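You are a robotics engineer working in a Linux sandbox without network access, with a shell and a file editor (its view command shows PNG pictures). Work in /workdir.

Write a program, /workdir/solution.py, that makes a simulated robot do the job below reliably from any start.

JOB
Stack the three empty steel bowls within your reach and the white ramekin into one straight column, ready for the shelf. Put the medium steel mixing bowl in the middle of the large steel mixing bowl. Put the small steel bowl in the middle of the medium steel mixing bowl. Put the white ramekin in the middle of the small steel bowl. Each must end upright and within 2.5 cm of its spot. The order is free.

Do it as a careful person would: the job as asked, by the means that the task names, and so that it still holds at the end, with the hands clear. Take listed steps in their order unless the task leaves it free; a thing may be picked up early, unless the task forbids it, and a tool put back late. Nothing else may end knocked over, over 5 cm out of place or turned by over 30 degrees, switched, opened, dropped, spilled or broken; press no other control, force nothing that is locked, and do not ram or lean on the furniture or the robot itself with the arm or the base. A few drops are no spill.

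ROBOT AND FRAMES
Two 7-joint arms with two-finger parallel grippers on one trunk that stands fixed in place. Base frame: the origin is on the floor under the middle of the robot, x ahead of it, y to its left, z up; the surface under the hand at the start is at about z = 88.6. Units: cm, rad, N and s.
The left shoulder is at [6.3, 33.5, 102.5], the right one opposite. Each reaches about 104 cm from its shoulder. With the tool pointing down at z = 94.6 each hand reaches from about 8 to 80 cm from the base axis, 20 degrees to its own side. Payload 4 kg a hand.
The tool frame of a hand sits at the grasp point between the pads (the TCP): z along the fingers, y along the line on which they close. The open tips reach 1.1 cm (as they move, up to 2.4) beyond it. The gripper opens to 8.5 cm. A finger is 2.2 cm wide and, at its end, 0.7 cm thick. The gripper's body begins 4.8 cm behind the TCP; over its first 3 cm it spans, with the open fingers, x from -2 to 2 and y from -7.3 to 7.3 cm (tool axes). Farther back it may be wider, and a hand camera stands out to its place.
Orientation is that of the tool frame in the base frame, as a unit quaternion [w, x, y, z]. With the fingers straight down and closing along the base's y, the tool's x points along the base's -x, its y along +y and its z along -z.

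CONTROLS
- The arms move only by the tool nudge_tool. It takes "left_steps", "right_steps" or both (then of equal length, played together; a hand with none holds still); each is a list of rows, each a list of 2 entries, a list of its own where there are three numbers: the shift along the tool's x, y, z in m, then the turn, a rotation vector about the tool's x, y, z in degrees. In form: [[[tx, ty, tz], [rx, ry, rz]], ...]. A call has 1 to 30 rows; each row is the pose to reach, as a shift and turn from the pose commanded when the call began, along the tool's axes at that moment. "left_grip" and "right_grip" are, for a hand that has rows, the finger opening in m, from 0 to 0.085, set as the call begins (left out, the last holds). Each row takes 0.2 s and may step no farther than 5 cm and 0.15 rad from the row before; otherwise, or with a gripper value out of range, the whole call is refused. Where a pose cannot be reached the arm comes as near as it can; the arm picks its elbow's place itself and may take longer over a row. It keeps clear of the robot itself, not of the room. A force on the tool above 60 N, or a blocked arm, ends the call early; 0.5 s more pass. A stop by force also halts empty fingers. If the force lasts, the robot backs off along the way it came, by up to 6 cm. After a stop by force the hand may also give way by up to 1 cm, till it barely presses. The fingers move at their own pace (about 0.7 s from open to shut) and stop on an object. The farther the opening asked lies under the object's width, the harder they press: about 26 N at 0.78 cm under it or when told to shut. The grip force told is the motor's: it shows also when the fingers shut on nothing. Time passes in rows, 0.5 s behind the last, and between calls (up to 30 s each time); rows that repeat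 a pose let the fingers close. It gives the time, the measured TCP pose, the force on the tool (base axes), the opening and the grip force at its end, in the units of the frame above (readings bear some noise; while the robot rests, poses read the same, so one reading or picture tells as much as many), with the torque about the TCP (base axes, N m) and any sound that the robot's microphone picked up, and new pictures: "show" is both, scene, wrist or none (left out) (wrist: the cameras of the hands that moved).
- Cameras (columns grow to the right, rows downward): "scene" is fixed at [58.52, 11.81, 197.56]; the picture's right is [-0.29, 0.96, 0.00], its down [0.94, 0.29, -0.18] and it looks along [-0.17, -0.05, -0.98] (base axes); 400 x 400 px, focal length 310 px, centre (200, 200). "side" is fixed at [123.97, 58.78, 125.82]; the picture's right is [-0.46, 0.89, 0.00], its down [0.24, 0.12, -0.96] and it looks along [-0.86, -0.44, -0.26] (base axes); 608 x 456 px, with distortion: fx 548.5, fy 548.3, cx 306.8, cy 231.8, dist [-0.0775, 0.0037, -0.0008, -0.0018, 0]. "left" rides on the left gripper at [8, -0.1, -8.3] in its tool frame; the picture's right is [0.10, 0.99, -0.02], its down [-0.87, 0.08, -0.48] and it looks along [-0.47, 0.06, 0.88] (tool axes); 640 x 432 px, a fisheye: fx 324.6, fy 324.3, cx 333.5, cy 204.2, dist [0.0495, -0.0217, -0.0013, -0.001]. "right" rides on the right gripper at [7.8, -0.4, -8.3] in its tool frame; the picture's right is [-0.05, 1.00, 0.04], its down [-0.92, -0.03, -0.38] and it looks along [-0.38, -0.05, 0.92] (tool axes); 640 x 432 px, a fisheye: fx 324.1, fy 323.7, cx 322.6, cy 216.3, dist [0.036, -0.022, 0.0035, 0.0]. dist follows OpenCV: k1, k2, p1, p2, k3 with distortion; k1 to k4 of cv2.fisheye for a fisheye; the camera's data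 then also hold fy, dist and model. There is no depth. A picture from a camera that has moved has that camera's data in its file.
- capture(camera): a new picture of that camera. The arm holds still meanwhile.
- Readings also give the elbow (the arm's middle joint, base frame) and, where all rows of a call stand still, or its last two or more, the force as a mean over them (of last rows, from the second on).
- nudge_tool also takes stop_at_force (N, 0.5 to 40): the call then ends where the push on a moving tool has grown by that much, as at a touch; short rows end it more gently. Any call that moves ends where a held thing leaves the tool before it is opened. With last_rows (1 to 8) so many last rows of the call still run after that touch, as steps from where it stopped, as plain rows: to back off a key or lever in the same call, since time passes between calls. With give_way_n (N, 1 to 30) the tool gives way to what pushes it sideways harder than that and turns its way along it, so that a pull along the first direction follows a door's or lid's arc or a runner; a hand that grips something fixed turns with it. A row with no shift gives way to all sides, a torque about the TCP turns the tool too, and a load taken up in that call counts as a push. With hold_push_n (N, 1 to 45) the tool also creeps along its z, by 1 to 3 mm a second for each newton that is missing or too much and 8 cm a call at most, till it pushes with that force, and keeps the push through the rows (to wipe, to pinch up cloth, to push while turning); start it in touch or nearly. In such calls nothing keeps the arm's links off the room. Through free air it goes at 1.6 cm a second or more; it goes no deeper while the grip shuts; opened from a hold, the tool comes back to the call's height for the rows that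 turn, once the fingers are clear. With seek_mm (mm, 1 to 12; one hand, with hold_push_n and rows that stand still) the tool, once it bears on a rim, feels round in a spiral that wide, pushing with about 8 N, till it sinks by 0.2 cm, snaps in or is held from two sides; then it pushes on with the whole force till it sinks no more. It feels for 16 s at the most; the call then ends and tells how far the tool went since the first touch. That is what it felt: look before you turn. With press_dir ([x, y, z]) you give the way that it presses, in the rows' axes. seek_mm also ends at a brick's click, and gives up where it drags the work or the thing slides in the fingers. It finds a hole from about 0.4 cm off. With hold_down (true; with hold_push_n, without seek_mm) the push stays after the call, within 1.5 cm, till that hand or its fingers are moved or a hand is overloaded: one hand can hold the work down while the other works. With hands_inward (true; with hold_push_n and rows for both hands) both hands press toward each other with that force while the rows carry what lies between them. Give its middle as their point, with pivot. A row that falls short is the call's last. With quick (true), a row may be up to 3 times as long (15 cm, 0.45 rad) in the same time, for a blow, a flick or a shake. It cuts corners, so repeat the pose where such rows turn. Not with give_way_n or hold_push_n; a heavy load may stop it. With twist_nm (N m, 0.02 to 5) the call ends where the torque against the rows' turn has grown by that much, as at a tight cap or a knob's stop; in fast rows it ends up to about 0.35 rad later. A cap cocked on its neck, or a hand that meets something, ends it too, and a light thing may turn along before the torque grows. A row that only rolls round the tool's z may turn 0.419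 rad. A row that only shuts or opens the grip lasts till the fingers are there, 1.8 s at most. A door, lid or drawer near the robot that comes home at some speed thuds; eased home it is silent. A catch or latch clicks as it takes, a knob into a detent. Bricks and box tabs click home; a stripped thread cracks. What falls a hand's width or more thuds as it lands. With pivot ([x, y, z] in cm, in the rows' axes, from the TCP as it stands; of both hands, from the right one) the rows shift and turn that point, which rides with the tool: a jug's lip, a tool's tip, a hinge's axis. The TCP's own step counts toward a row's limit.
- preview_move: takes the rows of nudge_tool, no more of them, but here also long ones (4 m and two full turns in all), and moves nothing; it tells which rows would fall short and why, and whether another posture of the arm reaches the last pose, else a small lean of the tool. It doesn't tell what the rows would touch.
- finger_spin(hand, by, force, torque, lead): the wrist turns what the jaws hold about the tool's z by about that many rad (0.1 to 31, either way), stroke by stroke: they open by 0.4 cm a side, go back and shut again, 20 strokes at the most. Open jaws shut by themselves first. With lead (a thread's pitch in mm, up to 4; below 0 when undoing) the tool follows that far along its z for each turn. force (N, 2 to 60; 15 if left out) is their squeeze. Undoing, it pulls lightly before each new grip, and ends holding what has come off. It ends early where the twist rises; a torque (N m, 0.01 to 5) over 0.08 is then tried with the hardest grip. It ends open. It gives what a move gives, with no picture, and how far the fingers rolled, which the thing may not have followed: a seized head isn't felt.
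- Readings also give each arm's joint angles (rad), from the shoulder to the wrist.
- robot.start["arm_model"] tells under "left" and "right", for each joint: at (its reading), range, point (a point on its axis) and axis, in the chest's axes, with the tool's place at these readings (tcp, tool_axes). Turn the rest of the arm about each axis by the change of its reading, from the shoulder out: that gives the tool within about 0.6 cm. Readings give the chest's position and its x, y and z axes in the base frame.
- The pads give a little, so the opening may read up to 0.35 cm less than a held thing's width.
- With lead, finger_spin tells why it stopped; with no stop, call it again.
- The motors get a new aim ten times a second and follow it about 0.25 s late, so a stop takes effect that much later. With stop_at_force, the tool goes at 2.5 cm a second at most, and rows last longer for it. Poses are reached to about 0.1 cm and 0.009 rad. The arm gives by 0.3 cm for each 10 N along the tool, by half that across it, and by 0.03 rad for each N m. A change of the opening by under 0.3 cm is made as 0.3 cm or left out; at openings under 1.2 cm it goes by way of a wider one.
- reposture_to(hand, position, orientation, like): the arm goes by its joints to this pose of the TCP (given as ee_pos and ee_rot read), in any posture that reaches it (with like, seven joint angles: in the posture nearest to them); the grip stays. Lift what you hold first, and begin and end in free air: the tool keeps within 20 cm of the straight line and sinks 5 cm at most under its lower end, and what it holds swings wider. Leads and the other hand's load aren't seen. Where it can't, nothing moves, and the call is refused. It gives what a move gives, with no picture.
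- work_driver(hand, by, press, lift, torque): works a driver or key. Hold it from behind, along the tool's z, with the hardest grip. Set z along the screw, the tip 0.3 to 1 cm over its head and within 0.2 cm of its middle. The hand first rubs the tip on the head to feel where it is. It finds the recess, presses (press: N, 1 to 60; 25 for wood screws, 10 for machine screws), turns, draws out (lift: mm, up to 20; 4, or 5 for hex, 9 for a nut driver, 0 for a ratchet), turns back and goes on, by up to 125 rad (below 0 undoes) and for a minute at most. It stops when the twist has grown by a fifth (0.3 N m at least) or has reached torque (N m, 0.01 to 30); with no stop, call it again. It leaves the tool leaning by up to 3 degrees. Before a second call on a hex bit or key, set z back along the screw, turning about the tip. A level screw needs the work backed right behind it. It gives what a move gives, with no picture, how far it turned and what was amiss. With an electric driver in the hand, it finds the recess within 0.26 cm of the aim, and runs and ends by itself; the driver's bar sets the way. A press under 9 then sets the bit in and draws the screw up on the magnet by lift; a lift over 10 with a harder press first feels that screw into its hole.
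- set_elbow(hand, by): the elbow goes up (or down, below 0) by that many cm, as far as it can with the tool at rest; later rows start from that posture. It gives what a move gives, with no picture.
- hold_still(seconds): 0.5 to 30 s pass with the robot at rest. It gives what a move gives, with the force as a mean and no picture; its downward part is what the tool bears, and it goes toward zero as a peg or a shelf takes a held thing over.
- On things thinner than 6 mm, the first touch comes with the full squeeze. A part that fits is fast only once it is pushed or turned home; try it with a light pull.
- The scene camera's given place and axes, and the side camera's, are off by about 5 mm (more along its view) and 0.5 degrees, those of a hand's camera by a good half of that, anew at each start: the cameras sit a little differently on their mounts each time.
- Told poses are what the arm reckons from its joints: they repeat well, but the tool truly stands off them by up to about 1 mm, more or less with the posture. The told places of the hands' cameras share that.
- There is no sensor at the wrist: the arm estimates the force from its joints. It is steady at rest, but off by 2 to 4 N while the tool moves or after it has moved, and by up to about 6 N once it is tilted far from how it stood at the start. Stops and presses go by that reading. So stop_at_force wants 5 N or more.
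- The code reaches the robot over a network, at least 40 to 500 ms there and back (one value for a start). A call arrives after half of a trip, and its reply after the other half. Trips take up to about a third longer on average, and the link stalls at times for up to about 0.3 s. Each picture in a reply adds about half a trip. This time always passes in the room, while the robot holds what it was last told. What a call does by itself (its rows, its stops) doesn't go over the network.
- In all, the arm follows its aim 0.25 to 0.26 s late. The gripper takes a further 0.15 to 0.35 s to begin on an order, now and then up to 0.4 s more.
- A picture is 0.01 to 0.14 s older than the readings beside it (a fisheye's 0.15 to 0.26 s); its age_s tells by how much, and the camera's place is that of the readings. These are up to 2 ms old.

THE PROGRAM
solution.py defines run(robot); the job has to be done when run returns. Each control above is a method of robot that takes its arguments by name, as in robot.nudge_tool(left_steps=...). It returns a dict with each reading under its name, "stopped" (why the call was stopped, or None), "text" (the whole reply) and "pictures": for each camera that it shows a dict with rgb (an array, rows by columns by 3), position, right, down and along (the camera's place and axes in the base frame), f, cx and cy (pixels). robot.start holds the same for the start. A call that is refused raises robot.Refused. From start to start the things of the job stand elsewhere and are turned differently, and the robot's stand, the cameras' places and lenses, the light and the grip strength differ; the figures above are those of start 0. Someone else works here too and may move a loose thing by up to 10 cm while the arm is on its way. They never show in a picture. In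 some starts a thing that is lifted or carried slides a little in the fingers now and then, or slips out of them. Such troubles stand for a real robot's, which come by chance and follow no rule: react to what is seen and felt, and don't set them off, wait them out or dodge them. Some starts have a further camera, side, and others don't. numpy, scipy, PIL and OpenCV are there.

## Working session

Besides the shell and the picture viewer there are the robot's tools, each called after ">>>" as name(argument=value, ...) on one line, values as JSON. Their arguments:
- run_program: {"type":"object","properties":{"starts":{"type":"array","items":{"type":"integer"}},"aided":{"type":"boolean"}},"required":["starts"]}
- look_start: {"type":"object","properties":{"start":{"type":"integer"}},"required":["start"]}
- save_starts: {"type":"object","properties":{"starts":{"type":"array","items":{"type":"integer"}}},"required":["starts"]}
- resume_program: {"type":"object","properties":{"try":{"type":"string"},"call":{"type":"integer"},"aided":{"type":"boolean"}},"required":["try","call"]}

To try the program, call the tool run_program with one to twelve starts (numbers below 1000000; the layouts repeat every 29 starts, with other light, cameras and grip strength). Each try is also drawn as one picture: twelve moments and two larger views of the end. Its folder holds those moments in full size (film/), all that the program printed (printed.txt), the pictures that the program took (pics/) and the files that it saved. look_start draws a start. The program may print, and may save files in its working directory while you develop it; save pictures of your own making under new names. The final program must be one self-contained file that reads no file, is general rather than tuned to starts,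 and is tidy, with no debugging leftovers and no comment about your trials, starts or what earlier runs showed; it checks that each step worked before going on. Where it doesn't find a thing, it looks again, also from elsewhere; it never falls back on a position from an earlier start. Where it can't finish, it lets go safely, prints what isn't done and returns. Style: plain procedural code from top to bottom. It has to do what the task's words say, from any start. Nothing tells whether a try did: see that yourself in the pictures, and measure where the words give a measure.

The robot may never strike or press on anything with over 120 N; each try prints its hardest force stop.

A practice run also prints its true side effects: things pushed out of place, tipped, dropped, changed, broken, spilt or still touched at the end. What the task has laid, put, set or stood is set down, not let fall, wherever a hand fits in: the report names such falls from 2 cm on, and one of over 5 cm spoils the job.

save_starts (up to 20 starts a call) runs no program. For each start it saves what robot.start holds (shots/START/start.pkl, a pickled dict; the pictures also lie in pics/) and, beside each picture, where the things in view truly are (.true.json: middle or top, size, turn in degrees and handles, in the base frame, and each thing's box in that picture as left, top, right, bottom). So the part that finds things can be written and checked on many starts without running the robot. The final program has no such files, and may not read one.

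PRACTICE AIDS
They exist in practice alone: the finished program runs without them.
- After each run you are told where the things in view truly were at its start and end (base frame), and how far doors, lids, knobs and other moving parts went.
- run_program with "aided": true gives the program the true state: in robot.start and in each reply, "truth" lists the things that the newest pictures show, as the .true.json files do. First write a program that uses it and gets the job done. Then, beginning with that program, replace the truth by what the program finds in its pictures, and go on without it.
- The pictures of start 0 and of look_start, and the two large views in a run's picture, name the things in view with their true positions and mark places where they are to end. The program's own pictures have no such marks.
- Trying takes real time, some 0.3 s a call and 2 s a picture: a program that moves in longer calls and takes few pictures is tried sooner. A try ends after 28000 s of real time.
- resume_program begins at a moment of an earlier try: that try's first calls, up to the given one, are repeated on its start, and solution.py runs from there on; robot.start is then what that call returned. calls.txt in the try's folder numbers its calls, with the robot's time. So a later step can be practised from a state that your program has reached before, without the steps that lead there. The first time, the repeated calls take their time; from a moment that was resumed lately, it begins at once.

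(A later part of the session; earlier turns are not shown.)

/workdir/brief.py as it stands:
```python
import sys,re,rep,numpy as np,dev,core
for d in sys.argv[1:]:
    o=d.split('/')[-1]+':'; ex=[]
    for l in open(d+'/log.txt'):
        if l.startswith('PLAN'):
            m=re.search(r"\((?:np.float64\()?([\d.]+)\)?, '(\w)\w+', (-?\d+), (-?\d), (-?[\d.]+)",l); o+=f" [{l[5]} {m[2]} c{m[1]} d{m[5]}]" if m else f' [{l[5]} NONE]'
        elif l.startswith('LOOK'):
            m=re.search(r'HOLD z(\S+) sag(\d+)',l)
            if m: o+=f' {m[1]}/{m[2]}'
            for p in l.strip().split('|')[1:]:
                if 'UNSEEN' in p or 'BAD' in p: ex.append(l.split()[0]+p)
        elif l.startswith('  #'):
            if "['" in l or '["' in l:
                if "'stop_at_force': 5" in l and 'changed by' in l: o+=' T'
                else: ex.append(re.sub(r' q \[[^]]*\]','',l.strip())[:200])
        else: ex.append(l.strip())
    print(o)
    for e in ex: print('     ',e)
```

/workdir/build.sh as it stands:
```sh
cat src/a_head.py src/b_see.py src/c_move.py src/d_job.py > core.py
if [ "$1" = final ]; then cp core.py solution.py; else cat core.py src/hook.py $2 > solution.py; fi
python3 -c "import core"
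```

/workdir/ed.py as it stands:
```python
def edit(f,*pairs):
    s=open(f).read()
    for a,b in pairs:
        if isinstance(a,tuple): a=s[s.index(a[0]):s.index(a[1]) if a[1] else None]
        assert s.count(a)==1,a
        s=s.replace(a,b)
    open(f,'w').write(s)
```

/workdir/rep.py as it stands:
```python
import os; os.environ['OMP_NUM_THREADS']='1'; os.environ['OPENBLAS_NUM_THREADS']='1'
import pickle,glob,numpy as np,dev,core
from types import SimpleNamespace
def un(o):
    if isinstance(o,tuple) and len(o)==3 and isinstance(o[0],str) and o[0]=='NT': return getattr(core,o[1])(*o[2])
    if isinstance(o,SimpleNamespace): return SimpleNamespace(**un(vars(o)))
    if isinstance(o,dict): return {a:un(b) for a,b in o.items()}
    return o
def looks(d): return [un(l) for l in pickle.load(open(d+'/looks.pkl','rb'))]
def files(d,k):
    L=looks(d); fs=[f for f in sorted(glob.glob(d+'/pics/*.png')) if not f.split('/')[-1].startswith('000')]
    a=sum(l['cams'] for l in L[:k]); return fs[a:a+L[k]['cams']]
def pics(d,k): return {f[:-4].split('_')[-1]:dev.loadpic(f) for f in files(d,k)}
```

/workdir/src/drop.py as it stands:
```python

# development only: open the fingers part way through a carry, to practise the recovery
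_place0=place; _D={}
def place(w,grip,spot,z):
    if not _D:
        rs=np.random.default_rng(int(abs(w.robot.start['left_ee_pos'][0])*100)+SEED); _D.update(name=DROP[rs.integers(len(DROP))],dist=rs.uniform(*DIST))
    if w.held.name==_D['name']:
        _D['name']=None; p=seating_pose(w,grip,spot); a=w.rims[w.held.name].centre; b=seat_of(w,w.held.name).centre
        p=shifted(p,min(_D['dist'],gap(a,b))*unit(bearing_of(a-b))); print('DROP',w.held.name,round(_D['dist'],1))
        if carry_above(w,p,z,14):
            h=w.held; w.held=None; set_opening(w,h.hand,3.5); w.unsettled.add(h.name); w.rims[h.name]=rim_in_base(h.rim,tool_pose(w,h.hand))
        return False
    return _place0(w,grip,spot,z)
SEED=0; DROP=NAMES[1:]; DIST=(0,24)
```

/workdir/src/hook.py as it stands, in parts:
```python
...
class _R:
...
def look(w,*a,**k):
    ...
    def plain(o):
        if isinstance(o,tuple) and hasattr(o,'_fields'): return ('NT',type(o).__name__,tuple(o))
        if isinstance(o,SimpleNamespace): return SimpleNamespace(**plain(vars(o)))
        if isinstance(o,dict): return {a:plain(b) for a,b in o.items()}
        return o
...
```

>>> run_program(starts=[30,31,32,33,34,35,36,37], aided=true)

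```text
start 30: the program crashed; ended at 76 s after 35 calls; force stops 0; side effects: bowl m was dropped, not set down; picture: runs/009_start30/film.png
truly, at the start (base frame, cm): steel mixing bowl middle [62.5, -1.7, 94.2], turned -104.0 degrees; line bowl top [49.1, -34.8, 90.1], turned 173.0 degrees; small steel bowl middle [37.6, 9.9, 92.5], turned 169.0 degrees; bowl m top [62.5, -1.7, 90.1], turned -104.0 degrees; ramekin middle [36.2, -6.5, 91.9], turned 36.0 degrees; bowl s top [37.6, 9.9, 90.1], turned 169.0 degrees; large steel mixing bowl middle [49.1, -34.8, 95.5], turned 173.0 degrees; red tumbler middle [41.0, 36.0, 96.5], turned 125.0 degrees; garlic powder jar middle [76.9, -38.6, 100.1], turned -130.0 degrees
truly, at the end (base frame, cm): steel mixing bowl middle [50.7, -4.1, 94.2], turned -64.0 degrees; line bowl top [49.0, -35.1, 90.1], turned 172.0 degrees; small steel bowl middle [35.6, 11.8, 92.5], turned 155.0 degrees; bowl m top [50.7, -4.1, 90.1], turned -64.0 degrees; ramekin middle [32.3, -6.9, 91.9], turned 49.0 degrees; bowl s top [35.6, 11.8, 90.1], turned 155.0 degrees; white vinegar bottle middle [45.3, 54.4, 101.9], turned 122.0 degrees; red tumbler middle [41.0, 36.0, 96.5], turned 125.0 degrees; large steel mixing bowl middle [49.0, -35.1, 95.5], turned 172.0 degrees
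Traceback (most recent call last):
  File "solution.py", line 987, in run
    def run(robot): _run0(_R(robot))
                    ~~~~~^^^^^^^^^^^
  File "solution.py", line 936, in run
    build_column(world)
    ~~~~~~~~~~~~^^^^^^^
  File "solution.py", line 916, in build_column
    if not survey(world) or not next_thing(world):
           ~~~~~~^^^^^^^
  File "solution.py", line 727, in survey
    look(world)
    ~~~~^^^^^^^
  File "solution.py", line 973, in look
    _L[-1]=plain(_L[-1]); _pk.dump(_L,open('looks.pkl','wb'))
                          ~~~~~~~~^^^^^^^^^^^^^^^^^^^^^^^^^^^
_pickle.PicklingError: Can't pickle <class '<run_path>.Pose'>: import of module '<run_path>' failed

start 31: the program crashed; ended at 113 s after 63 calls; force stops 0; side effects: none; picture: runs/009_start31/film.png
truly, at the start (base frame, cm): steel mixing bowl middle [72.6, 8.7, 93.3], turned 172.0 degrees; line bowl top [46.7, -23.7, 89.3], turned 16.0 degrees; small steel bowl middle [44.4, 21.0, 91.6], turned 63.0 degrees; bowl m top [72.6, 8.7, 89.3], turned 172.0 degrees; ramekin middle [49.5, 1.0, 91.0], turned -164.0 degrees; bowl s top [44.4, 21.0, 89.3], turned 63.0 degrees; large steel mixing bowl middle [46.7, -23.7, 94.7], turned 16.0 degrees; red tumbler middle [40.2, 38.5, 95.6], turned 147.0 degrees
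truly, at the end (base frame, cm): steel mixing bowl middle [46.7, -23.8, 93.7], turned 150.0 degrees; line bowl top [46.5, -23.7, 89.3], turned 17.0 degrees; small steel bowl middle [50.8, 20.8, 91.6], turned 63.0 degrees; bowl m top [46.7, -23.8, 89.7], turned 150.0 degrees; ramekin middle [49.5, 1.0, 91.0], turned -164.0 degrees; bowl s top [50.8, 20.8, 89.3], turned 63.0 degrees; white vinegar bottle middle [39.5, 59.7, 101.5], turned 148.0 degrees; red tumbler middle [40.2, 38.5, 95.6], turned 147.0 degrees; large steel mixing bowl middle [46.5, -23.7, 94.7], turned 17.0 degrees
Traceback (most recent call last):
  File "solution.py", line 987, in run
    def run(robot): _run0(_R(robot))
                    ~~~~~^^^^^^^^^^^
  File "solution.py", line 936, in run
    build_column(world)
    ~~~~~~~~~~~~^^^^^^^
  File "solution.py", line 923, in build_column
    elif transfer(world, name):
         ~~~~~~~~^^^^^^^^^^^^^
  File "solution.py", line 886, in transfer
    look(world)
    ~~~~^^^^^^^
  File "solution.py", line 973, in look
    _L[-1]=plain(_L[-1]); _pk.dump(_L,open('looks.pkl','wb'))
                          ~~~~~~~~^^^^^^^^^^^^^^^^^^^^^^^^^^^
_pickle.PicklingError: Can't pickle <class '<run_path>.Pose'>: import of module '<run_path>' failed

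start 32: the program crashed; ended at 226 s after 114 calls; force stops 0; side effects: ramekin tipped; ramekin was dropped, not set down; picture: runs/009_start32/film.png
truly, at the start (base frame, cm): steel mixing bowl middle [75.1, 24.6, 94.0], turned -88.0 degrees; line bowl top [46.4, -10.4, 89.9], turned -167.0 degrees; small steel bowl middle [32.5, 36.8, 92.3], turned -12.0 degrees; bowl m top [75.1, 24.6, 89.9], turned -88.0 degrees; ramekin middle [31.2, 13.2, 91.7], turned 22.0 degrees; bowl s top [32.5, 36.8, 89.9], turned -12.0 degrees; large steel mixing bowl middle [46.4, -10.4, 95.3], turned -167.0 degrees; red tumbler middle [36.6, 54.8, 96.3], turned -157.0 degrees; garlic powder jar middle [79.2, -23.9, 98.9], turned -124.0 degrees; white vinegar bottle middle [36.8, 69.8, 102.6], turned -159.0 degrees
truly, at the end (base frame, cm): steel mixing bowl middle [46.3, -10.1, 94.4], turned -124.0 degrees; line bowl top [46.3, -10.1, 89.9], turned -166.0 degrees; small steel bowl middle [49.5, -14.6, 94.0], turned -23.0 degrees; bowl m top [46.3, -10.1, 90.3], turned -124.0 degrees; ramekin middle [45.0, -7.8, 94.2], turned 38.0 degrees; bowl s top [50.0, -15.4, 91.9], turned -23.0 degrees; red tumbler middle [36.6, 54.8, 96.3], turned -157.0 degrees; white vinegar bottle middle [36.8, 69.8, 102.6], turned -159.0 degrees
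Traceback (most recent call last):
  File "solution.py", line 987, in run
    def run(robot): _run0(_R(robot))
                    ~~~~~^^^^^^^^^^^
  File "solution.py", line 936, in run
    build_column(world)
    ~~~~~~~~~~~~^^^^^^^
  File "solution.py", line 916, in build_column
    if not survey(world) or not next_thing(world):
           ~~~~~~^^^^^^^
  File "solution.py", line 727, in survey
    look(world)
    ~~~~^^^^^^^
  File "solution.py", line 973, in look
    _L[-1]=plain(_L[-1]); _pk.dump(_L,open('looks.pkl','wb'))
                          ~~~~~~~~^^^^^^^^^^^^^^^^^^^^^^^^^^^
_pickle.PicklingError: Can't pickle <class '<run_path>.Pose'>: import of module '<run_path>' failed

start 33: the program crashed; ended at 146 s after 75 calls; force stops 0; side effects: bowl s was dropped, not set down; picture: runs/009_start33/film.png
truly, at the start (base frame, cm): steel mixing bowl middle [58.4, 5.9, 93.2], turned -7.0 degrees; line bowl top [48.9, -25.2, 89.1], turned 8.0 degrees; small steel bowl middle [34.5, 20.3, 91.5], turned 168.0 degrees; bowl m top [58.4, 5.9, 89.1], turned -7.0 degrees; ramekin middle [32.2, 0.2, 90.8], turned -143.0 degrees; bowl s top [34.5, 20.3, 89.1], turned 168.0 degrees; large steel mixing bowl middle [48.9, -25.2, 94.5], turned 8.0 degrees; red tumbler middle [40.7, 43.4, 95.5], turned -163.0 degrees; garlic powder jar middle [68.5, -40.5, 99.3], turned -109.0 degrees; white vinegar bottle middle [35.0, 58.3, 100.9], turned 145.0 degrees
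truly, at the end (base frame, cm): steel mixing bowl middle [48.6, -25.5, 93.6], turned -15.0 degrees; line bowl top [48.5, -25.5, 89.1], turned 7.0 degrees; small steel bowl middle [41.7, -2.5, 91.5], turned 95.0 degrees; bowl m top [48.6, -25.5, 89.5], turned -15.0 degrees; ramekin middle [31.4, 0.4, 90.8], turned -144.0 degrees; bowl s top [41.7, -2.5, 89.1], turned 95.0 degrees; red tumbler middle [40.7, 43.4, 95.5], turned -163.0 degrees; white vinegar bottle middle [35.0, 58.3, 100.9], turned 145.0 degrees; large steel mixing bowl middle [48.5, -25.5, 94.5], turned 7.0 degrees; garlic powder jar middle [68.5, -40.5, 99.3], turned -109.0 degrees
Traceback (most recent call last):
  File "solution.py", line 987, in run
    def run(robot): _run0(_R(robot))
                    ~~~~~^^^^^^^^^^^
  File "solution.py", line 936, in run
    build_column(world)
    ~~~~~~~~~~~~^^^^^^^
  File "solution.py", line 916, in build_column
    if not survey(world) or not next_thing(world):
           ~~~~~~^^^^^^^
  File "solution.py", line 727, in survey
    look(world)
    ~~~~^^^^^^^
  File "solution.py", line 973, in look
    _L[-1]=plain(_L[-1]); _pk.dump(_L,open('looks.pkl','wb'))
                          ~~~~~~~~^^^^^^^^^^^^^^^^^^^^^^^^^^^
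_pickle.PicklingError: Can't pickle <class '<run_path>.Pose'>: import of module '<run_path>' failed

start 34: the program crashed; ended at 47 s after 24 calls; force stops 0; side effects: none; picture: runs/009_start34/film.png
truly, at the start (base frame, cm): steel mixing bowl middle [74.7, 2.4, 94.4], turned -163.0 degrees; line bowl top [52.5, -29.9, 90.4], turned -172.0 degrees; small steel bowl middle [46.3, 14.5, 92.7], turned -174.0 degrees; bowl m top [74.7, 2.4, 90.4], turned -163.0 degrees; ramekin middle [37.2, -4.9, 92.1], turned -164.0 degrees; bowl s top [46.3, 14.5, 90.4], turned -174.0 degrees; large steel mixing bowl middle [52.5, -29.9, 95.8], turned -172.0 degrees; red tumbler middle [45.5, 39.4, 96.7], turned 172.0 degrees; garlic powder jar middle [76.4, -38.4, 100.4], turned -78.0 degrees
truly, at the end (base frame, cm): steel mixing bowl middle [67.6, 6.6, 94.4], turned -163.0 degrees; line bowl top [52.5, -29.9, 90.4], turned -172.0 degrees; small steel bowl middle [46.3, 14.5, 92.7], turned -174.0 degrees; bowl m top [67.6, 6.6, 90.4], turned -163.0 degrees; ramekin middle [37.2, -4.9, 92.1], turned -164.0 degrees; bowl s top [46.3, 14.5, 90.4], turned -174.0 degrees; white vinegar bottle middle [44.5, 56.1, 103.0], turned -168.0 degrees; red tumbler middle [45.5, 39.4, 96.7], turned 172.0 degrees; large steel mixing bowl middle [52.5, -29.9, 95.8], turned -172.0 degrees; garlic powder jar middle [76.4, -38.4, 100.4], turned -78.0 degrees; icing sugar box middle [99.6, -17.5, 99.8], turned 161.0 degrees
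Traceback (most recent call last):
  File "solution.py", line 987, in run
    def run(robot): _run0(_R(robot))
                    ~~~~~^^^^^^^^^^^
  File "solution.py", line 936, in run
    build_column(world)
    ~~~~~~~~~~~~^^^^^^^
  File "solution.py", line 923, in build_column
    elif transfer(world, name):
         ~~~~~~~~^^^^^^^^^^^^^
  File "solution.py", line 886, in transfer
    look(world)
    ~~~~^^^^^^^
  File "solution.py", line 973, in look
    _L[-1]=plain(_L[-1]); _pk.dump(_L,open('looks.pkl','wb'))
                          ~~~~~~~~^^^^^^^^^^^^^^^^^^^^^^^^^^^
_pickle.PicklingError: Can't pickle <class '<run_path>.Pose'>: import of module '<run_path>' failed

start 35: the program crashed; ended at 66 s after 36 calls; force stops 0; side effects: bowl m was dropped, not set down; picture: runs/009_start35/film.png
truly, at the start (base frame, cm): steel mixing bowl middle [66.4, 14.2, 93.0], turned -180.0 degrees; line bowl top [54.7, -24.8, 88.9], turned 79.0 degrees; small steel bowl middle [42.0, 19.8, 91.3], turned 18.0 degrees; bowl m top [66.4, 14.2, 88.9], turned -180.0 degrees; ramekin middle [43.4, 2.4, 90.7], turned -73.0 degrees; bowl s top [42.0, 19.8, 88.9], turned 18.0 degrees; large steel mixing bowl middle [54.7, -24.8, 94.3], turned 79.0 degrees; red tumbler middle [37.4, 36.2, 95.3], turned -138.0 degrees; garlic powder jar middle [79.9, -29.9, 98.5], turned -137.0 degrees; white vinegar bottle middle [39.6, 60.3, 100.2], turned -156.0 degrees
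truly, at the end (base frame, cm): steel mixing bowl middle [59.6, 6.0, 93.0], turned -178.0 degrees; line bowl top [54.6, -25.5, 88.9], turned 79.0 degrees; small steel bowl middle [42.0, 19.8, 91.3], turned 18.0 degrees; bowl m top [59.6, 6.0, 88.9], turned -178.0 degrees; ramekin middle [43.3, 2.4, 90.7], turned -73.0 degrees; bowl s top [42.0, 19.8, 88.9], turned 18.0 degrees; red tumbler middle [37.4, 36.2, 95.3], turned -138.0 degrees; white vinegar bottle middle [39.6, 60.3, 100.2], turned -156.0 degrees; large steel mixing bowl middle [54.6, -25.5, 94.3], turned 79.0 degrees
Traceback (most recent call last):
  File "solution.py", line 987, in run
    def run(robot): _run0(_R(robot))
                    ~~~~~^^^^^^^^^^^
  File "solution.py", line 936, in run
    build_column(world)
    ~~~~~~~~~~~~^^^^^^^
  File "solution.py", line 916, in build_column
    if not survey(world) or not next_thing(world):
           ~~~~~~^^^^^^^
  File "solution.py", line 727, in survey
    look(world)
    ~~~~^^^^^^^
  File "solution.py", line 973, in look
    _L[-1]=plain(_L[-1]); _pk.dump(_L,open('looks.pkl','wb'))
                          ~~~~~~~~^^^^^^^^^^^^^^^^^^^^^^^^^^^
_pickle.PicklingError: Can't pickle <class '<run_path>.Pose'>: import of module '<run_path>' failed

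start 36: the program crashed; ended at 217 s after 104 calls; force stops 0; side effects: none; picture: runs/009_start36/film.png
truly, at the start (base frame, cm): steel mixing bowl middle [67.3, 21.9, 93.2], turned -179.0 degrees; line bowl top [54.3, -16.7, 89.2], turned 160.0 degrees; small steel bowl middle [43.2, 32.3, 91.6], turned 92.0 degrees; bowl m top [67.3, 21.9, 89.2], turned -179.0 degrees; ramekin middle [48.1, 18.9, 90.9], turned -14.0 degrees; bowl s top [43.2, 32.3, 89.2], turned 92.0 degrees; large steel mixing bowl middle [54.3, -16.7, 94.6], turned 160.0 degrees; red tumbler middle [43.7, 50.6, 95.6], turned -160.0 degrees
truly, at the end (base frame, cm): steel mixing bowl middle [54.2, -16.7, 93.6], turned -179.0 degrees; line bowl top [54.3, -16.7, 89.2], turned 160.0 degrees; small steel bowl middle [54.6, -16.5, 92.4], turned 42.0 degrees; bowl m top [54.2, -16.7, 89.6], turned -179.0 degrees; ramekin middle [42.4, 15.7, 90.9], turned -13.0 degrees; bowl s top [54.6, -16.5, 90.0], turned 42.0 degrees; red tumbler middle [43.7, 50.6, 95.6], turned -160.0 degrees; white vinegar bottle middle [41.9, 63.3, 101.1], turned 180.0 degrees; large steel mixing bowl middle [54.3, -16.7, 94.6], turned 160.0 degrees
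Traceback (most recent call last):
  File "solution.py", line 987, in run
    def run(robot): _run0(_R(robot))
                    ~~~~~^^^^^^^^^^^
  File "solution.py", line 936, in run
    build_column(world)
    ~~~~~~~~~~~~^^^^^^^
  File "solution.py", line 923, in build_column
    elif transfer(world, name):
         ~~~~~~~~^^^^^^^^^^^^^
  File "solution.py", line 886, in transfer
    look(world)
    ~~~~^^^^^^^
  File "solution.py", line 973, in look
    _L[-1]=plain(_L[-1]); _pk.dump(_L,open('looks.pkl','wb'))
                          ~~~~~~~~^^^^^^^^^^^^^^^^^^^^^^^^^^^
_pickle.PicklingError: Can't pickle <class '<run_path>.Pose'>: import of module '<run_path>' failed

start 37: the program crashed; ended at 43 s after 24 calls; force stops 0; side effects: none; picture: runs/009_start37/film.png
truly, at the start (base frame, cm): steel mixing bowl middle [68.0, 9.6, 93.2], turned -9.0 degrees; line bowl top [52.5, -23.8, 89.2], turned -170.0 degrees; small steel bowl middle [38.2, 18.8, 91.6], turned -150.0 degrees; bowl m top [68.0, 9.6, 89.2], turned -9.0 degrees; ramekin middle [38.6, -3.1, 90.9], turned -85.0 degrees; bowl s top [38.2, 18.8, 89.2], turned -150.0 degrees; red tumbler middle [35.2, 35.7, 95.6], turned -126.0 degrees; large steel mixing bowl middle [52.5, -23.8, 94.6], turned -170.0 degrees
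truly, at the end (base frame, cm): steel mixing bowl middle [75.8, 9.8, 93.2], turned -9.0 degrees; line bowl top [52.5, -23.8, 89.2], turned -170.0 degrees; small steel bowl middle [38.2, 18.8, 91.6], turned -150.0 degrees; bowl m top [75.8, 9.8, 89.2], turned -9.0 degrees; ramekin middle [38.6, -3.1, 90.9], turned -85.0 degrees; bowl s top [38.2, 18.8, 89.2], turned -150.0 degrees; red tumbler middle [35.2, 35.7, 95.6], turned -126.0 degrees; large steel mixing bowl middle [52.5, -23.8, 94.6], turned -170.0 degrees; white vinegar bottle middle [39.3, 61.4, 101.2], turned 155.0 degrees; garlic powder jar middle [78.1, -28.1, 98.5], turned -84.0 degrees
Traceback (most recent call last):
  File "solution.py", line 987, in run
    def run(robot): _run0(_R(robot))
                    ~~~~~^^^^^^^^^^^
  File "solution.py", line 936, in run
    build_column(world)
    ~~~~~~~~~~~~^^^^^^^
  File "solution.py", line 923, in build_column
    elif transfer(world, name):
         ~~~~~~~~^^^^^^^^^^^^^
  File "solution.py", line 886, in transfer
    look(world)
    ~~~~^^^^^^^
  File "solution.py", line 973, in look
    _L[-1]=plain(_L[-1]); _pk.dump(_L,open('looks.pkl','wb'))
                          ~~~~~~~~^^^^^^^^^^^^^^^^^^^^^^^^^^^
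_pickle.PicklingError: Can't pickle <class '<run_path>.Pose'>: import of module '<run_path>' failed
```

```bash
cd /workdir && python3 - <<'E'
from ed import edit
edit('src/hook.py',("        if isinstance(o,dict): return","        if isinstance(o,list): return [plain(b) for b in o]\n        if isinstance(o,dict): return"))
edit('rep.py',("    if isinstance(o,dict): return","    if isinstance(o,list): return [un(b) for b in o]\n    if isinstance(o,dict): return"))
E
sh build.sh dev src/drop.py; rm -rf runs/009_start3[0134567] runs/005_* runs/006_* fp*.pkl; df -h . | tail -1
```

```text
/dev/vda        252G  2.1G   80G   3% /
```

>>> run_program(starts=[30,31,32,33,34,35,36,37], aided=true)

```text
start 30: the program ran to its end; ended at 339 s after 169 calls; force stops 0; side effects: none; picture: runs/010_start30/film.png
truly, at the start (base frame, cm): steel mixing bowl middle [62.5, -1.7, 94.2], turned -104.0 degrees; line bowl top [49.1, -34.8, 90.1], turned 173.0 degrees; small steel bowl middle [37.6, 9.9, 92.5], turned 169.0 degrees; bowl m top [62.5, -1.7, 90.1], turned -104.0 degrees; ramekin middle [36.2, -6.5, 91.9], turned 36.0 degrees; bowl s top [37.6, 9.9, 90.1], turned 169.0 degrees; large steel mixing bowl middle [49.1, -34.8, 95.5], turned 173.0 degrees; red tumbler middle [41.0, 36.0, 96.5], turned 125.0 degrees; garlic powder jar middle [76.9, -38.6, 100.1], turned -130.0 degrees
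truly, at the end (base frame, cm): steel mixing bowl middle [48.8, -35.3, 94.6], turned -95.0 degrees; line bowl top [48.8, -35.3, 90.1], turned 170.0 degrees; small steel bowl middle [48.8, -35.4, 93.3], turned 110.0 degrees; bowl m top [48.8, -35.3, 90.5], turned -95.0 degrees; ramekin middle [48.8, -35.3, 94.0], turned -10.0 degrees; bowl s top [48.8, -35.4, 90.9], turned 110.0 degrees; white vinegar bottle middle [45.3, 54.4, 101.9], turned 122.0 degrees; red tumbler middle [41.0, 36.0, 96.5], turned 125.0 degrees; large steel mixing bowl middle [48.8, -35.3, 95.5], turned 170.0 degrees

start 31: the program ran to its end; ended at 282 s after 156 calls; force stops 0; side effects: none; picture: runs/010_start31/film.png
truly, at the start (base frame, cm): steel mixing bowl middle [72.6, 8.7, 93.3], turned 172.0 degrees; line bowl top [46.7, -23.7, 89.3], turned 16.0 degrees; small steel bowl middle [44.4, 21.0, 91.6], turned 63.0 degrees; bowl m top [72.6, 8.7, 89.3], turned 172.0 degrees; ramekin middle [49.5, 1.0, 91.0], turned -164.0 degrees; bowl s top [44.4, 21.0, 89.3], turned 63.0 degrees; large steel mixing bowl middle [46.7, -23.7, 94.7], turned 16.0 degrees; red tumbler middle [40.2, 38.5, 95.6], turned 147.0 degrees
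truly, at the end (base frame, cm): steel mixing bowl middle [46.9, -23.5, 93.7], turned 151.0 degrees; line bowl top [46.9, -23.6, 89.3], turned 17.0 degrees; small steel bowl middle [47.2, -23.3, 92.4], turned -62.0 degrees; bowl m top [46.9, -23.5, 89.7], turned 151.0 degrees; ramekin middle [47.2, -23.3, 93.1], turned -137.0 degrees; bowl s top [47.2, -23.3, 90.1], turned -62.0 degrees; red tumbler middle [40.2, 38.5, 95.6], turned 147.0 degrees; white vinegar bottle middle [39.5, 59.7, 101.5], turned 148.0 degrees; large steel mixing bowl middle [46.9, -23.6, 94.7], turned 17.0 degrees

start 32: the program ran to its end; ended at 590 s after 296 calls; force stops 0; side effects: none; picture: runs/010_start32/film.png
truly, at the start (base frame, cm): steel mixing bowl middle [75.1, 24.6, 94.0], turned -88.0 degrees; line bowl top [46.4, -10.4, 89.9], turned -167.0 degrees; small steel bowl middle [32.5, 36.8, 92.3], turned -12.0 degrees; bowl m top [75.1, 24.6, 89.9], turned -88.0 degrees; ramekin middle [31.2, 13.2, 91.7], turned 22.0 degrees; bowl s top [32.5, 36.8, 89.9], turned -12.0 degrees; large steel mixing bowl middle [46.4, -10.4, 95.3], turned -167.0 degrees; red tumbler middle [36.6, 54.8, 96.3], turned -157.0 degrees; garlic powder jar middle [79.2, -23.9, 98.9], turned -124.0 degrees; white vinegar bottle middle [36.8, 69.8, 102.6], turned -159.0 degrees
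truly, at the end (base frame, cm): steel mixing bowl middle [46.0, -12.0, 94.4], turned -124.0 degrees; line bowl top [45.9, -11.8, 89.9], turned -164.0 degrees; small steel bowl middle [46.0, -11.7, 93.1], turned 115.0 degrees; bowl m top [46.0, -12.0, 90.3], turned -124.0 degrees; ramekin middle [46.1, -11.6, 93.8], turned -66.0 degrees; bowl s top [46.0, -11.7, 90.7], turned 115.0 degrees; red tumbler middle [36.6, 54.8, 96.3], turned -157.0 degrees; white vinegar bottle middle [36.8, 69.8, 102.6], turned -159.0 degrees; large steel mixing bowl middle [45.9, -11.8, 95.3], turned -164.0 degrees

start 33: the program ran to its end; ended at 306 s after 158 calls; force stops 0; side effects: none; picture: runs/010_start33/film.png
truly, at the start (base frame, cm): steel mixing bowl middle [58.4, 5.9, 93.2], turned -7.0 degrees; line bowl top [48.9, -25.2, 89.1], turned 8.0 degrees; small steel bowl middle [34.5, 20.3, 91.5], turned 168.0 degrees; bowl m top [58.4, 5.9, 89.1], turned -7.0 degrees; ramekin middle [32.2, 0.2, 90.8], turned -143.0 degrees; bowl s top [34.5, 20.3, 89.1], turned 168.0 degrees; large steel mixing bowl middle [48.9, -25.2, 94.5], turned 8.0 degrees; red tumbler middle [40.7, 43.4, 95.5], turned -163.0 degrees; garlic powder jar middle [68.5, -40.5, 99.3], turned -109.0 degrees; white vinegar bottle middle [35.0, 58.3, 100.9], turned 145.0 degrees
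truly, at the end (base frame, cm): steel mixing bowl middle [48.6, -25.4, 93.6], turned -15.0 degrees; line bowl top [48.6, -25.5, 89.1], turned 7.0 degrees; small steel bowl middle [48.7, -25.5, 92.3], turned -60.0 degrees; bowl m top [48.6, -25.4, 89.5], turned -15.0 degrees; ramekin middle [48.8, -25.4, 93.0], turned 163.0 degrees; bowl s top [48.7, -25.5, 89.9], turned -60.0 degrees; red tumbler middle [40.7, 43.4, 95.5], turned -163.0 degrees; white vinegar bottle middle [35.0, 58.3, 100.9], turned 145.0 degrees; large steel mixing bowl middle [48.6, -25.5, 94.5], turned 7.0 degrees; garlic powder jar middle [68.5, -40.5, 99.3], turned -109.0 degrees

start 34: the program ran to its end; ended at 331 s after 184 calls; force stops 0; side effects: none; picture: runs/010_start34/film.png
truly, at the start (base frame, cm): steel mixing bowl middle [74.7, 2.4, 94.4], turned -163.0 degrees; line bowl top [52.5, -29.9, 90.4], turned -172.0 degrees; small steel bowl middle [46.3, 14.5, 92.7], turned -174.0 degrees; bowl m top [74.7, 2.4, 90.4], turned -163.0 degrees; ramekin middle [37.2, -4.9, 92.1], turned -164.0 degrees; bowl s top [46.3, 14.5, 90.4], turned -174.0 degrees; large steel mixing bowl middle [52.5, -29.9, 95.8], turned -172.0 degrees; red tumbler middle [45.5, 39.4, 96.7], turned 172.0 degrees; garlic powder jar middle [76.4, -38.4, 100.4], turned -78.0 degrees
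truly, at the end (base frame, cm): steel mixing bowl middle [52.6, -29.7, 94.8], turned 166.0 degrees; line bowl top [52.8, -29.9, 90.4], turned -171.0 degrees; small steel bowl middle [52.8, -29.6, 93.5], turned -8.0 degrees; bowl m top [52.6, -29.7, 90.8], turned 166.0 degrees; ramekin middle [52.7, -29.6, 94.2], turned 154.0 degrees; bowl s top [52.8, -29.6, 91.2], turned -8.0 degrees; white vinegar bottle middle [44.5, 56.1, 103.0], turned -168.0 degrees; red tumbler middle [45.5, 39.4, 96.7], turned 172.0 degrees; large steel mixing bowl middle [52.8, -29.9, 95.8], turned -171.0 degrees

start 35: the program ran to its end; ended at 268 s after 159 calls; force stops 0; side effects: none; picture: runs/010_start35/film.png
truly, at the start (base frame, cm): steel mixing bowl middle [66.4, 14.2, 93.0], turned -180.0 degrees; line bowl top [54.7, -24.8, 88.9], turned 79.0 degrees; small steel bowl middle [42.0, 19.8, 91.3], turned 18.0 degrees; bowl m top [66.4, 14.2, 88.9], turned -180.0 degrees; ramekin middle [43.4, 2.4, 90.7], turned -73.0 degrees; bowl s top [42.0, 19.8, 88.9], turned 18.0 degrees; large steel mixing bowl middle [54.7, -24.8, 94.3], turned 79.0 degrees; red tumbler middle [37.4, 36.2, 95.3], turned -138.0 degrees; garlic powder jar middle [79.9, -29.9, 98.5], turned -137.0 degrees; white vinegar bottle middle [39.6, 60.3, 100.2], turned -156.0 degrees
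truly, at the end (base frame, cm): steel mixing bowl middle [54.5, -24.9, 93.4], turned -178.0 degrees; line bowl top [54.4, -25.0, 88.9], turned 79.0 degrees; small steel bowl middle [54.8, -24.9, 92.1], turned -17.0 degrees; bowl m top [54.5, -24.9, 89.3], turned -178.0 degrees; ramekin middle [54.8, -25.0, 92.8], turned -107.0 degrees; bowl s top [54.8, -24.9, 89.7], turned -17.0 degrees; red tumbler middle [37.4, 36.2, 95.3], turned -138.0 degrees; white vinegar bottle middle [39.6, 60.3, 100.2], turned -156.0 degrees; large steel mixing bowl middle [54.4, -25.0, 94.3], turned 79.0 degrees

start 36: the program ran to its end; ended at 331 s after 159 calls; force stops 0; side effects: none; picture: runs/010_start36/film.png
truly, at the start (base frame, cm): steel mixing bowl middle [67.3, 21.9, 93.2], turned -179.0 degrees; line bowl top [54.3, -16.7, 89.2], turned 160.0 degrees; small steel bowl middle [43.2, 32.3, 91.6], turned 92.0 degrees; bowl m top [67.3, 21.9, 89.2], turned -179.0 degrees; ramekin middle [48.1, 18.9, 90.9], turned -14.0 degrees; bowl s top [43.2, 32.3, 89.2], turned 92.0 degrees; large steel mixing bowl middle [54.3, -16.7, 94.6], turned 160.0 degrees; red tumbler middle [43.7, 50.6, 95.6], turned -160.0 degrees
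truly, at the end (base frame, cm): steel mixing bowl middle [54.2, -16.7, 93.6], turned -178.0 degrees; line bowl top [54.3, -16.7, 89.2], turned 160.0 degrees; small steel bowl middle [53.8, -17.0, 92.4], turned 29.0 degrees; bowl m top [54.2, -16.7, 89.6], turned -178.0 degrees; ramekin middle [53.9, -17.1, 93.0], turned -126.0 degrees; bowl s top [53.8, -17.0, 90.0], turned 29.0 degrees; red tumbler middle [43.7, 50.6, 95.6], turned -160.0 degrees; white vinegar bottle middle [41.9, 63.3, 101.1], turned 180.0 degrees; large steel mixing bowl middle [54.3, -16.7, 94.6], turned 160.0 degrees

start 37: the program ran to its end; ended at 300 s after 174 calls; force stops 0; side effects: none; picture: runs/010_start37/film.png
truly, at the start (base frame, cm): steel mixing bowl middle [68.0, 9.6, 93.2], turned -9.0 degrees; line bowl top [52.5, -23.8, 89.2], turned -170.0 degrees; small steel bowl middle [38.2, 18.8, 91.6], turned -150.0 degrees; bowl m top [68.0, 9.6, 89.2], turned -9.0 degrees; ramekin middle [38.6, -3.1, 90.9], turned -85.0 degrees; bowl s top [38.2, 18.8, 89.2], turned -150.0 degrees; red tumbler middle [35.2, 35.7, 95.6], turned -126.0 degrees; large steel mixing bowl middle [52.5, -23.8, 94.6], turned -170.0 degrees
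truly, at the end (base frame, cm): steel mixing bowl middle [52.3, -23.4, 93.6], turned -44.0 degrees; line bowl top [52.3, -23.5, 89.2], turned -169.0 degrees; small steel bowl middle [52.8, -23.1, 92.4], turned 34.0 degrees; bowl m top [52.3, -23.4, 89.6], turned -44.0 degrees; ramekin middle [52.8, -23.2, 93.0], turned -97.0 degrees; bowl s top [52.8, -23.1, 90.0], turned 34.0 degrees; red tumbler middle [35.2, 35.7, 95.6], turned -126.0 degrees; white vinegar bottle middle [39.3, 61.4, 101.2], turned 155.0 degrees; large steel mixing bowl middle [52.3, -23.5, 94.6], turned -169.0 degrees
```

```bash
cd /workdir && python3 brief.py runs/010_*; sh lg runs/010_start32 '/DROP/,$p' | grep -E "LOOK|PLAN|DROP|grip': 0.0\}" | sed -e 's/^\(LOOK[0-9]*\) #[0-9]* \([0-9.]*s\) | l[^|]*| m[^|]*/\1 \2/' | head -40
```

```text
010_start30: [m r c0.0 d1.8] [m r c0.0 d1.8] -1.7/3 [m r c2.4 d1.8] -1.8/2 -1.8/2 -1.8/2 T [s r c0.0 d0.5] -0.5/2 -0.5/1 -0.7/0 T [r r c0.0 d-0.2] 0.2/1 0.0/1 0.3/3 T
      DROP medium bowl 18.1
010_start31: [m r c0.0 d1.8] -1.3/3 -1.2/4 -1.2/4 T [s r c0.0 d0.5] -0.1/10 [s r c17.8 d-0.4] 0.9/3 0.9/3 1.0/3 T [r r c0.3 d-0.2] 0.2/1 0.3/4 0.3/3 T
      DROP small bowl 7.0
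010_start32: [m l c0.0 d1.8] -1.7/1 -1.7/1 -1.6/2 T [s r c0.7 d0.5] -0.3/1 -0.8/5 -1.0/5 T [r r c0.0 d-0.2] 0.2/2 [s l c21.9 d-0.4] 0.4/5 1.1/1 0.9/2 T [r r c4.4 d-0.2] 0.4/1 0.7/0 0.4/2 [s r c0.0 d0.5] -0.3/1 -0.4/2 -0.5/1 T [r l c0.0 d-0.2] 0.3/1 0.2/1 0.1/2 T
      DROP ramekin 10.1
      LOOK16 s UNSEEN 0.06/0.13 t1(29) e-4.2+4.7-1.3 
      LOOK16 r UNSEEN 0.00/0.26 t0(16) e-3.1+4.9+12.5
      LOOK20 r UNSEEN 0.20/0.08 t19(16) e-0.5+0.4-0.4 HOLD z0.4 sag5 lean13
      #196 406.1 nudge r n5 {'stop_at_force': 8} [56.98, 8.77, 95.72] F [1.1, -1.1, -1.2] w 0.93 35.8 ["stopped in row 5 (right hand): the force on the tool changed by as much as was asked; the commanded po
010_start33: [m r c0.0 d1.8] -1.7/0 -1.8/0 -1.8/0 T [s r c0.0 d0.5] -0.5/1 [s r c2.2 d0.5] -0.5/5 -0.4/4 -0.6/5 T [r r c0.0 d-0.2] 0.1/2 0.1/2 0.1/3 T
      DROP small bowl 19.9
010_start34: [m r c0.0 d1.8] [m r c0.5 d1.8] -1.9/2 -1.9/2 -1.8/2 T [s r c0.0 d0.5] -0.2/1 [s r c13.7 d0.5] [s r c15.2 d0.5] -0.4/2 -0.5/3 -0.4/2 T [r r c0.0 d-0.2] 0.2/1 0.1/1 0.5/2 T
      LOOK0 l 0.44/0.00 t1(0) e+0.7-0.8-0.2 BAD 
      LOOK5 l UNSEEN 0.26/0.19 t1(0) e+0.0-0.9-0.3 
      DROP small bowl 1.3
      #84 159.1 nudge r n1 {'right_grip': 0.035} [46.85, -28.9, 110.9] F [1.1, 2.0, 1.6] w 3.57 0.0 ['heard: thud']
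      #97 190.1 nudge r n16 {'stop_at_force': 10} [56.49, -33.6, 114.13] F [0.7, -0.4, -0.4] w 4.03 0.0 ['right hand out of reach, approached as far as the arm can: row 1 (row 1: joint 6 at its end (1 is at
      #98 191.2 nudge r n10  [56.13, -33.66, 114.67] F [3.3, 0.9, 2.0] w 4.03 0.2 ['right hand out of reach, approached as far as the arm can: row 2 (row 2: joint 6 at its end (1 is at the shoulder); short 
      LOOK19 l 0.40/0.24 t1(0) e+0.1-1.0-0.2 BAD 
010_start35: [m r c0.0 d1.8] -1.6/1 [m l c2.7 d1.8] -1.8/1 -1.8/1 -1.8/1 T [s r c0.0 d0.5] -0.2/2 -0.5/5 -0.9/5 T [r r c0.0 d-0.2] 0.5/1 0.2/1 0.3/1 T
      DROP medium bowl 22.6
010_start36: [m l c0.4 d1.8] -1.9/0 -2.0/1 -1.8/1 T [s r c0.5 d0.5] -0.6/3 -0.6/2 -0.6/2 T [r r c2.2 d-0.2] -0.1/1 [r r c24.2 d-0.6] 0.5/2 0.4/2 0.3/4 T
      LOOK3 m* UNSEEN 0.34/0.16 t0(1) e-0.9-0.4-0.4 
      DROP ramekin 1.7
      #108 228.5 nudge r n1 {'right_grip': 0.035} [50.65, -15.94, 107.23] F [1.2, 0.5, 0.4] w 3.48 0.1 ['heard: thud']
010_start37: [m r c0.0 d1.8] [m l c1.3 d1.8] -1.9/1 -1.7/1 -1.7/1 T [s r c0.0 d0.5] -0.6/2 [s r c18.6 d-0.4] 0.6/5 0.5/5 0.3/6 T [r r c0.1 d-0.2] 0.3/1 0.4/0 0.4/1 T
      DROP small bowl 10.3
DROP ramekin 10.1
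LOOK16 11.1s| s UNSEEN 0.06/0.13 t1(29) e-4.2+4.7-1.3 | r UNSEEN 0.00/0.26 t0(16) e-3.1+4.9+12.5
LOOK17 19.1s| s 0.48/0.24 t28(29) e+0.1-0.1+0.2 | r 0.42/0.23 t17(16) e+0.1+0.4-0.3
PLAN small bowl (np.float64(21.9), 'left', 13, -1, -0.4) [48.  21.  94.7]
LOOK18 3.0s| s 0.39/0.06 t28(29) e+0.1-0.2+0.3 | r 0.44/-0.04 t18(16) e-0.3+0.1-0.4
LOOK19 3.0s| s 0.38/0.13 t28(29) e+0.1-0.1+0.3 | r 0.35/0.13 t19(16) e-0.4+0.0-0.3
  #133 288.3 l n1 {'left_grip': 0.0} [54.83, -11.88, 98.74] F [-0.7, 2.6, -0.5] w 0.39 31.7 
LOOK20 2.7s| s* 0.39/0.00 t31(31) e+0.1-0.1+0.3 | r UNSEEN 0.20/0.08 t19(16) e-0.5+0.4-0.4 HOLD z0.4 sag5 lean13
LOOK21 2.9s| s* 0.61/0.00 t4(4) e-0.1+0.0-0.1 | r 0.41/0.10 t19(16) e-0.1+0.3-0.4 HOLD z1.1 sag1 lean10
LOOK22 2.9s| s* 0.57/0.00 t7(7) e+0.0+0.1+0.1 | r 0.42/0.15 t19(16) e-0.1+0.6-0.7 HOLD z0.9 sag2 lean10
LOOK23 3.0s| s 0.62/0.13 t0(0) e-0.1-0.1-0.2 | r 0.44/0.02 t20(16) e-0.1+0.5-0.5
LOOK24 2.9s| s 0.70/0.13 t1(0) e-0.0-0.1-0.0 | r 0.47/0.27 t18(16) e-0.1+0.2-0.4
PLAN ramekin (np.float64(4.4), 'right', -130, 1, -0.2) [60.  11.  93.7]
LOOK25 2.9s| s 0.68/0.03 t0(0) e+0.2+0.0+0.0 | r 0.55/0.16 t15(16) e+0.1+0.2+0.0
LOOK26 2.9s| s 0.70/0.12 t1(0) e+0.0-0.1+0.0 | r 0.50/0.05 t16(16) e+0.1+0.1+0.1
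  #179 376.4 r n1 {'right_grip': 0.0} [41.44, -10.2, 95.78] F [1.1, -0.7, 2.2] w 0.96 35.2 
LOOK27 3.0s| s 0.70/0.14 t1(0) e+0.1-0.1+0.1 | r* 0.52/0.00 t17(16) e-0.1-0.0-0.0 HOLD z0.4 sag1 lean4
LOOK28 2.9s| s 0.60/0.07 t1(0) e-0.0-0.1+0.1 | r* 0.45/0.00 t2(1) e-0.1+0.0-0.3 HOLD z0.7 sag0 lean3
LOOK29 2.9s| s 0.60/0.17 t1(0) e-0.1-0.1+0.0 | r* 0.59/0.00 t2(2) e+0.1+0.1-0.1 HOLD z0.4 sag2 lean4
LOOK30 2.9s| s 0.71/0.19 t0(0) e+0.1+0.0+0.1 | r 0.77/0.05 t1(0) e+0.0-0.0-0.1
LOOK31 2.9s| s 0.68/0.16 t1(0) e-0.1-0.1+0.0 | r 0.68/0.27 t1(0) e+0.1-0.1-0.2
PLAN small bowl (np.float64(0.0), 'right', -128, -1, 0.5) [ 45.9 -11.9  95.6]
LOOK32 3.1s| s 0.73/0.19 t0(0) e+0.2+0.1+0.3 | r 0.55/0.07 t1(0) e+0.2+0.1-0.3
LOOK33 2.9s| s 0.65/0.17 t0(0) e+0.1-0.0+0.1 | r 0.67/0.23 t2(0) e+0.3+0.1-0.2
  #222 457.0 r n1 {'right_grip': 0.0} [44.57, 15.89, 94.76] F [0.5, 0.0, 4.0] w 0.84 36.0 
LOOK34 3.0s| s* 0.56/0.00 t1(2) e-0.2+0.2+0.0 | r 0.62/0.19 t1(0) e+0.0+0.2-0.3 HOLD z-0.3 sag1 lean18
LOOK35 2.8s| s* 0.55/0.00 t7(8) e-0.2+0.2+0.1 | r 0.71/0.26 t2(0) e+0.3+0.2-0.2 HOLD z-0.4 sag2 lean18
LOOK36 3.0s| s* 0.62/0.00 t7(7) e-0.1+0.2+0.1 | r 0.69/0.20 t1(0) e+0.3+0.3-0.2 HOLD z-0.5 sag1 lean18
LOOK37 3.1s| s 0.75/0.00 t2(0) e-0.0+0.2+0.4 | r 0.72/0.08 t2(0) e+0.3+0.2-0.2
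LOOK38 3.0s| s 0.49/0.00 t2(0) e+0.0+0.1-0.0 | r 0.69/-0.05 t1(0) e+0.3+0.1-0.3
PLAN ramekin (np.float64(0.0), 'left', 158, -1, -0.2) [ 46.  -11.8  95.9]
LOOK39 3.1s| s 0.55/0.19 t1(0) e+0.1+0.1-0.2 | r 0.78/0.09 t1(0) e+0.2+0.2-0.1
LOOK40 3.2s| s 0.54/0.22 t3(0) e+0.0+0.2-0.0 | r 0.71/0.19 t0(0) e+0.2+0.3-0.1
  #266 540.6 l n1 {'left_grip': 0.0} [56.33, 12.47, 93.9] F [-0.6, 1.9, -0.6] w 0.87 36.2 
LOOK41 2.9s| s 0.46/0.15 t1(0) e+0.0+0.2+0.1 | r* 0.58/0.25 t1(1) e+0.1+0.3-0.2 HOLD z0.3 sag1 lean4
LOOK42 2.9s| s 0.50/0.04 t1(0) e+0.2+0.2+0.1 | r* 0.45/0.15 t1(1) e+0.1+0.1-0.0 HOLD z0.2 sag1 lean4
LOOK43 3.0s| s 0.47/0.21 t1(0) e+0.2+0.2+0.0 | r* 0.52/0.00 t0(1) e+0.1+0.1+0.0 HOLD z0.1 sag2 lean5
LOOK44 3.1s| s 0.58/0.10 t1(0) e+0.2+0.2+0.1 | r 0.76/-0.44 t3(1) e+0.1+0.1-0.0
LOOK45 3.0s| s 0.51/0.14 t1(0) e+0.2+0.2-0.1 | r 0.59/0.18 t3(1) e+0.3-0.1-0.1
```

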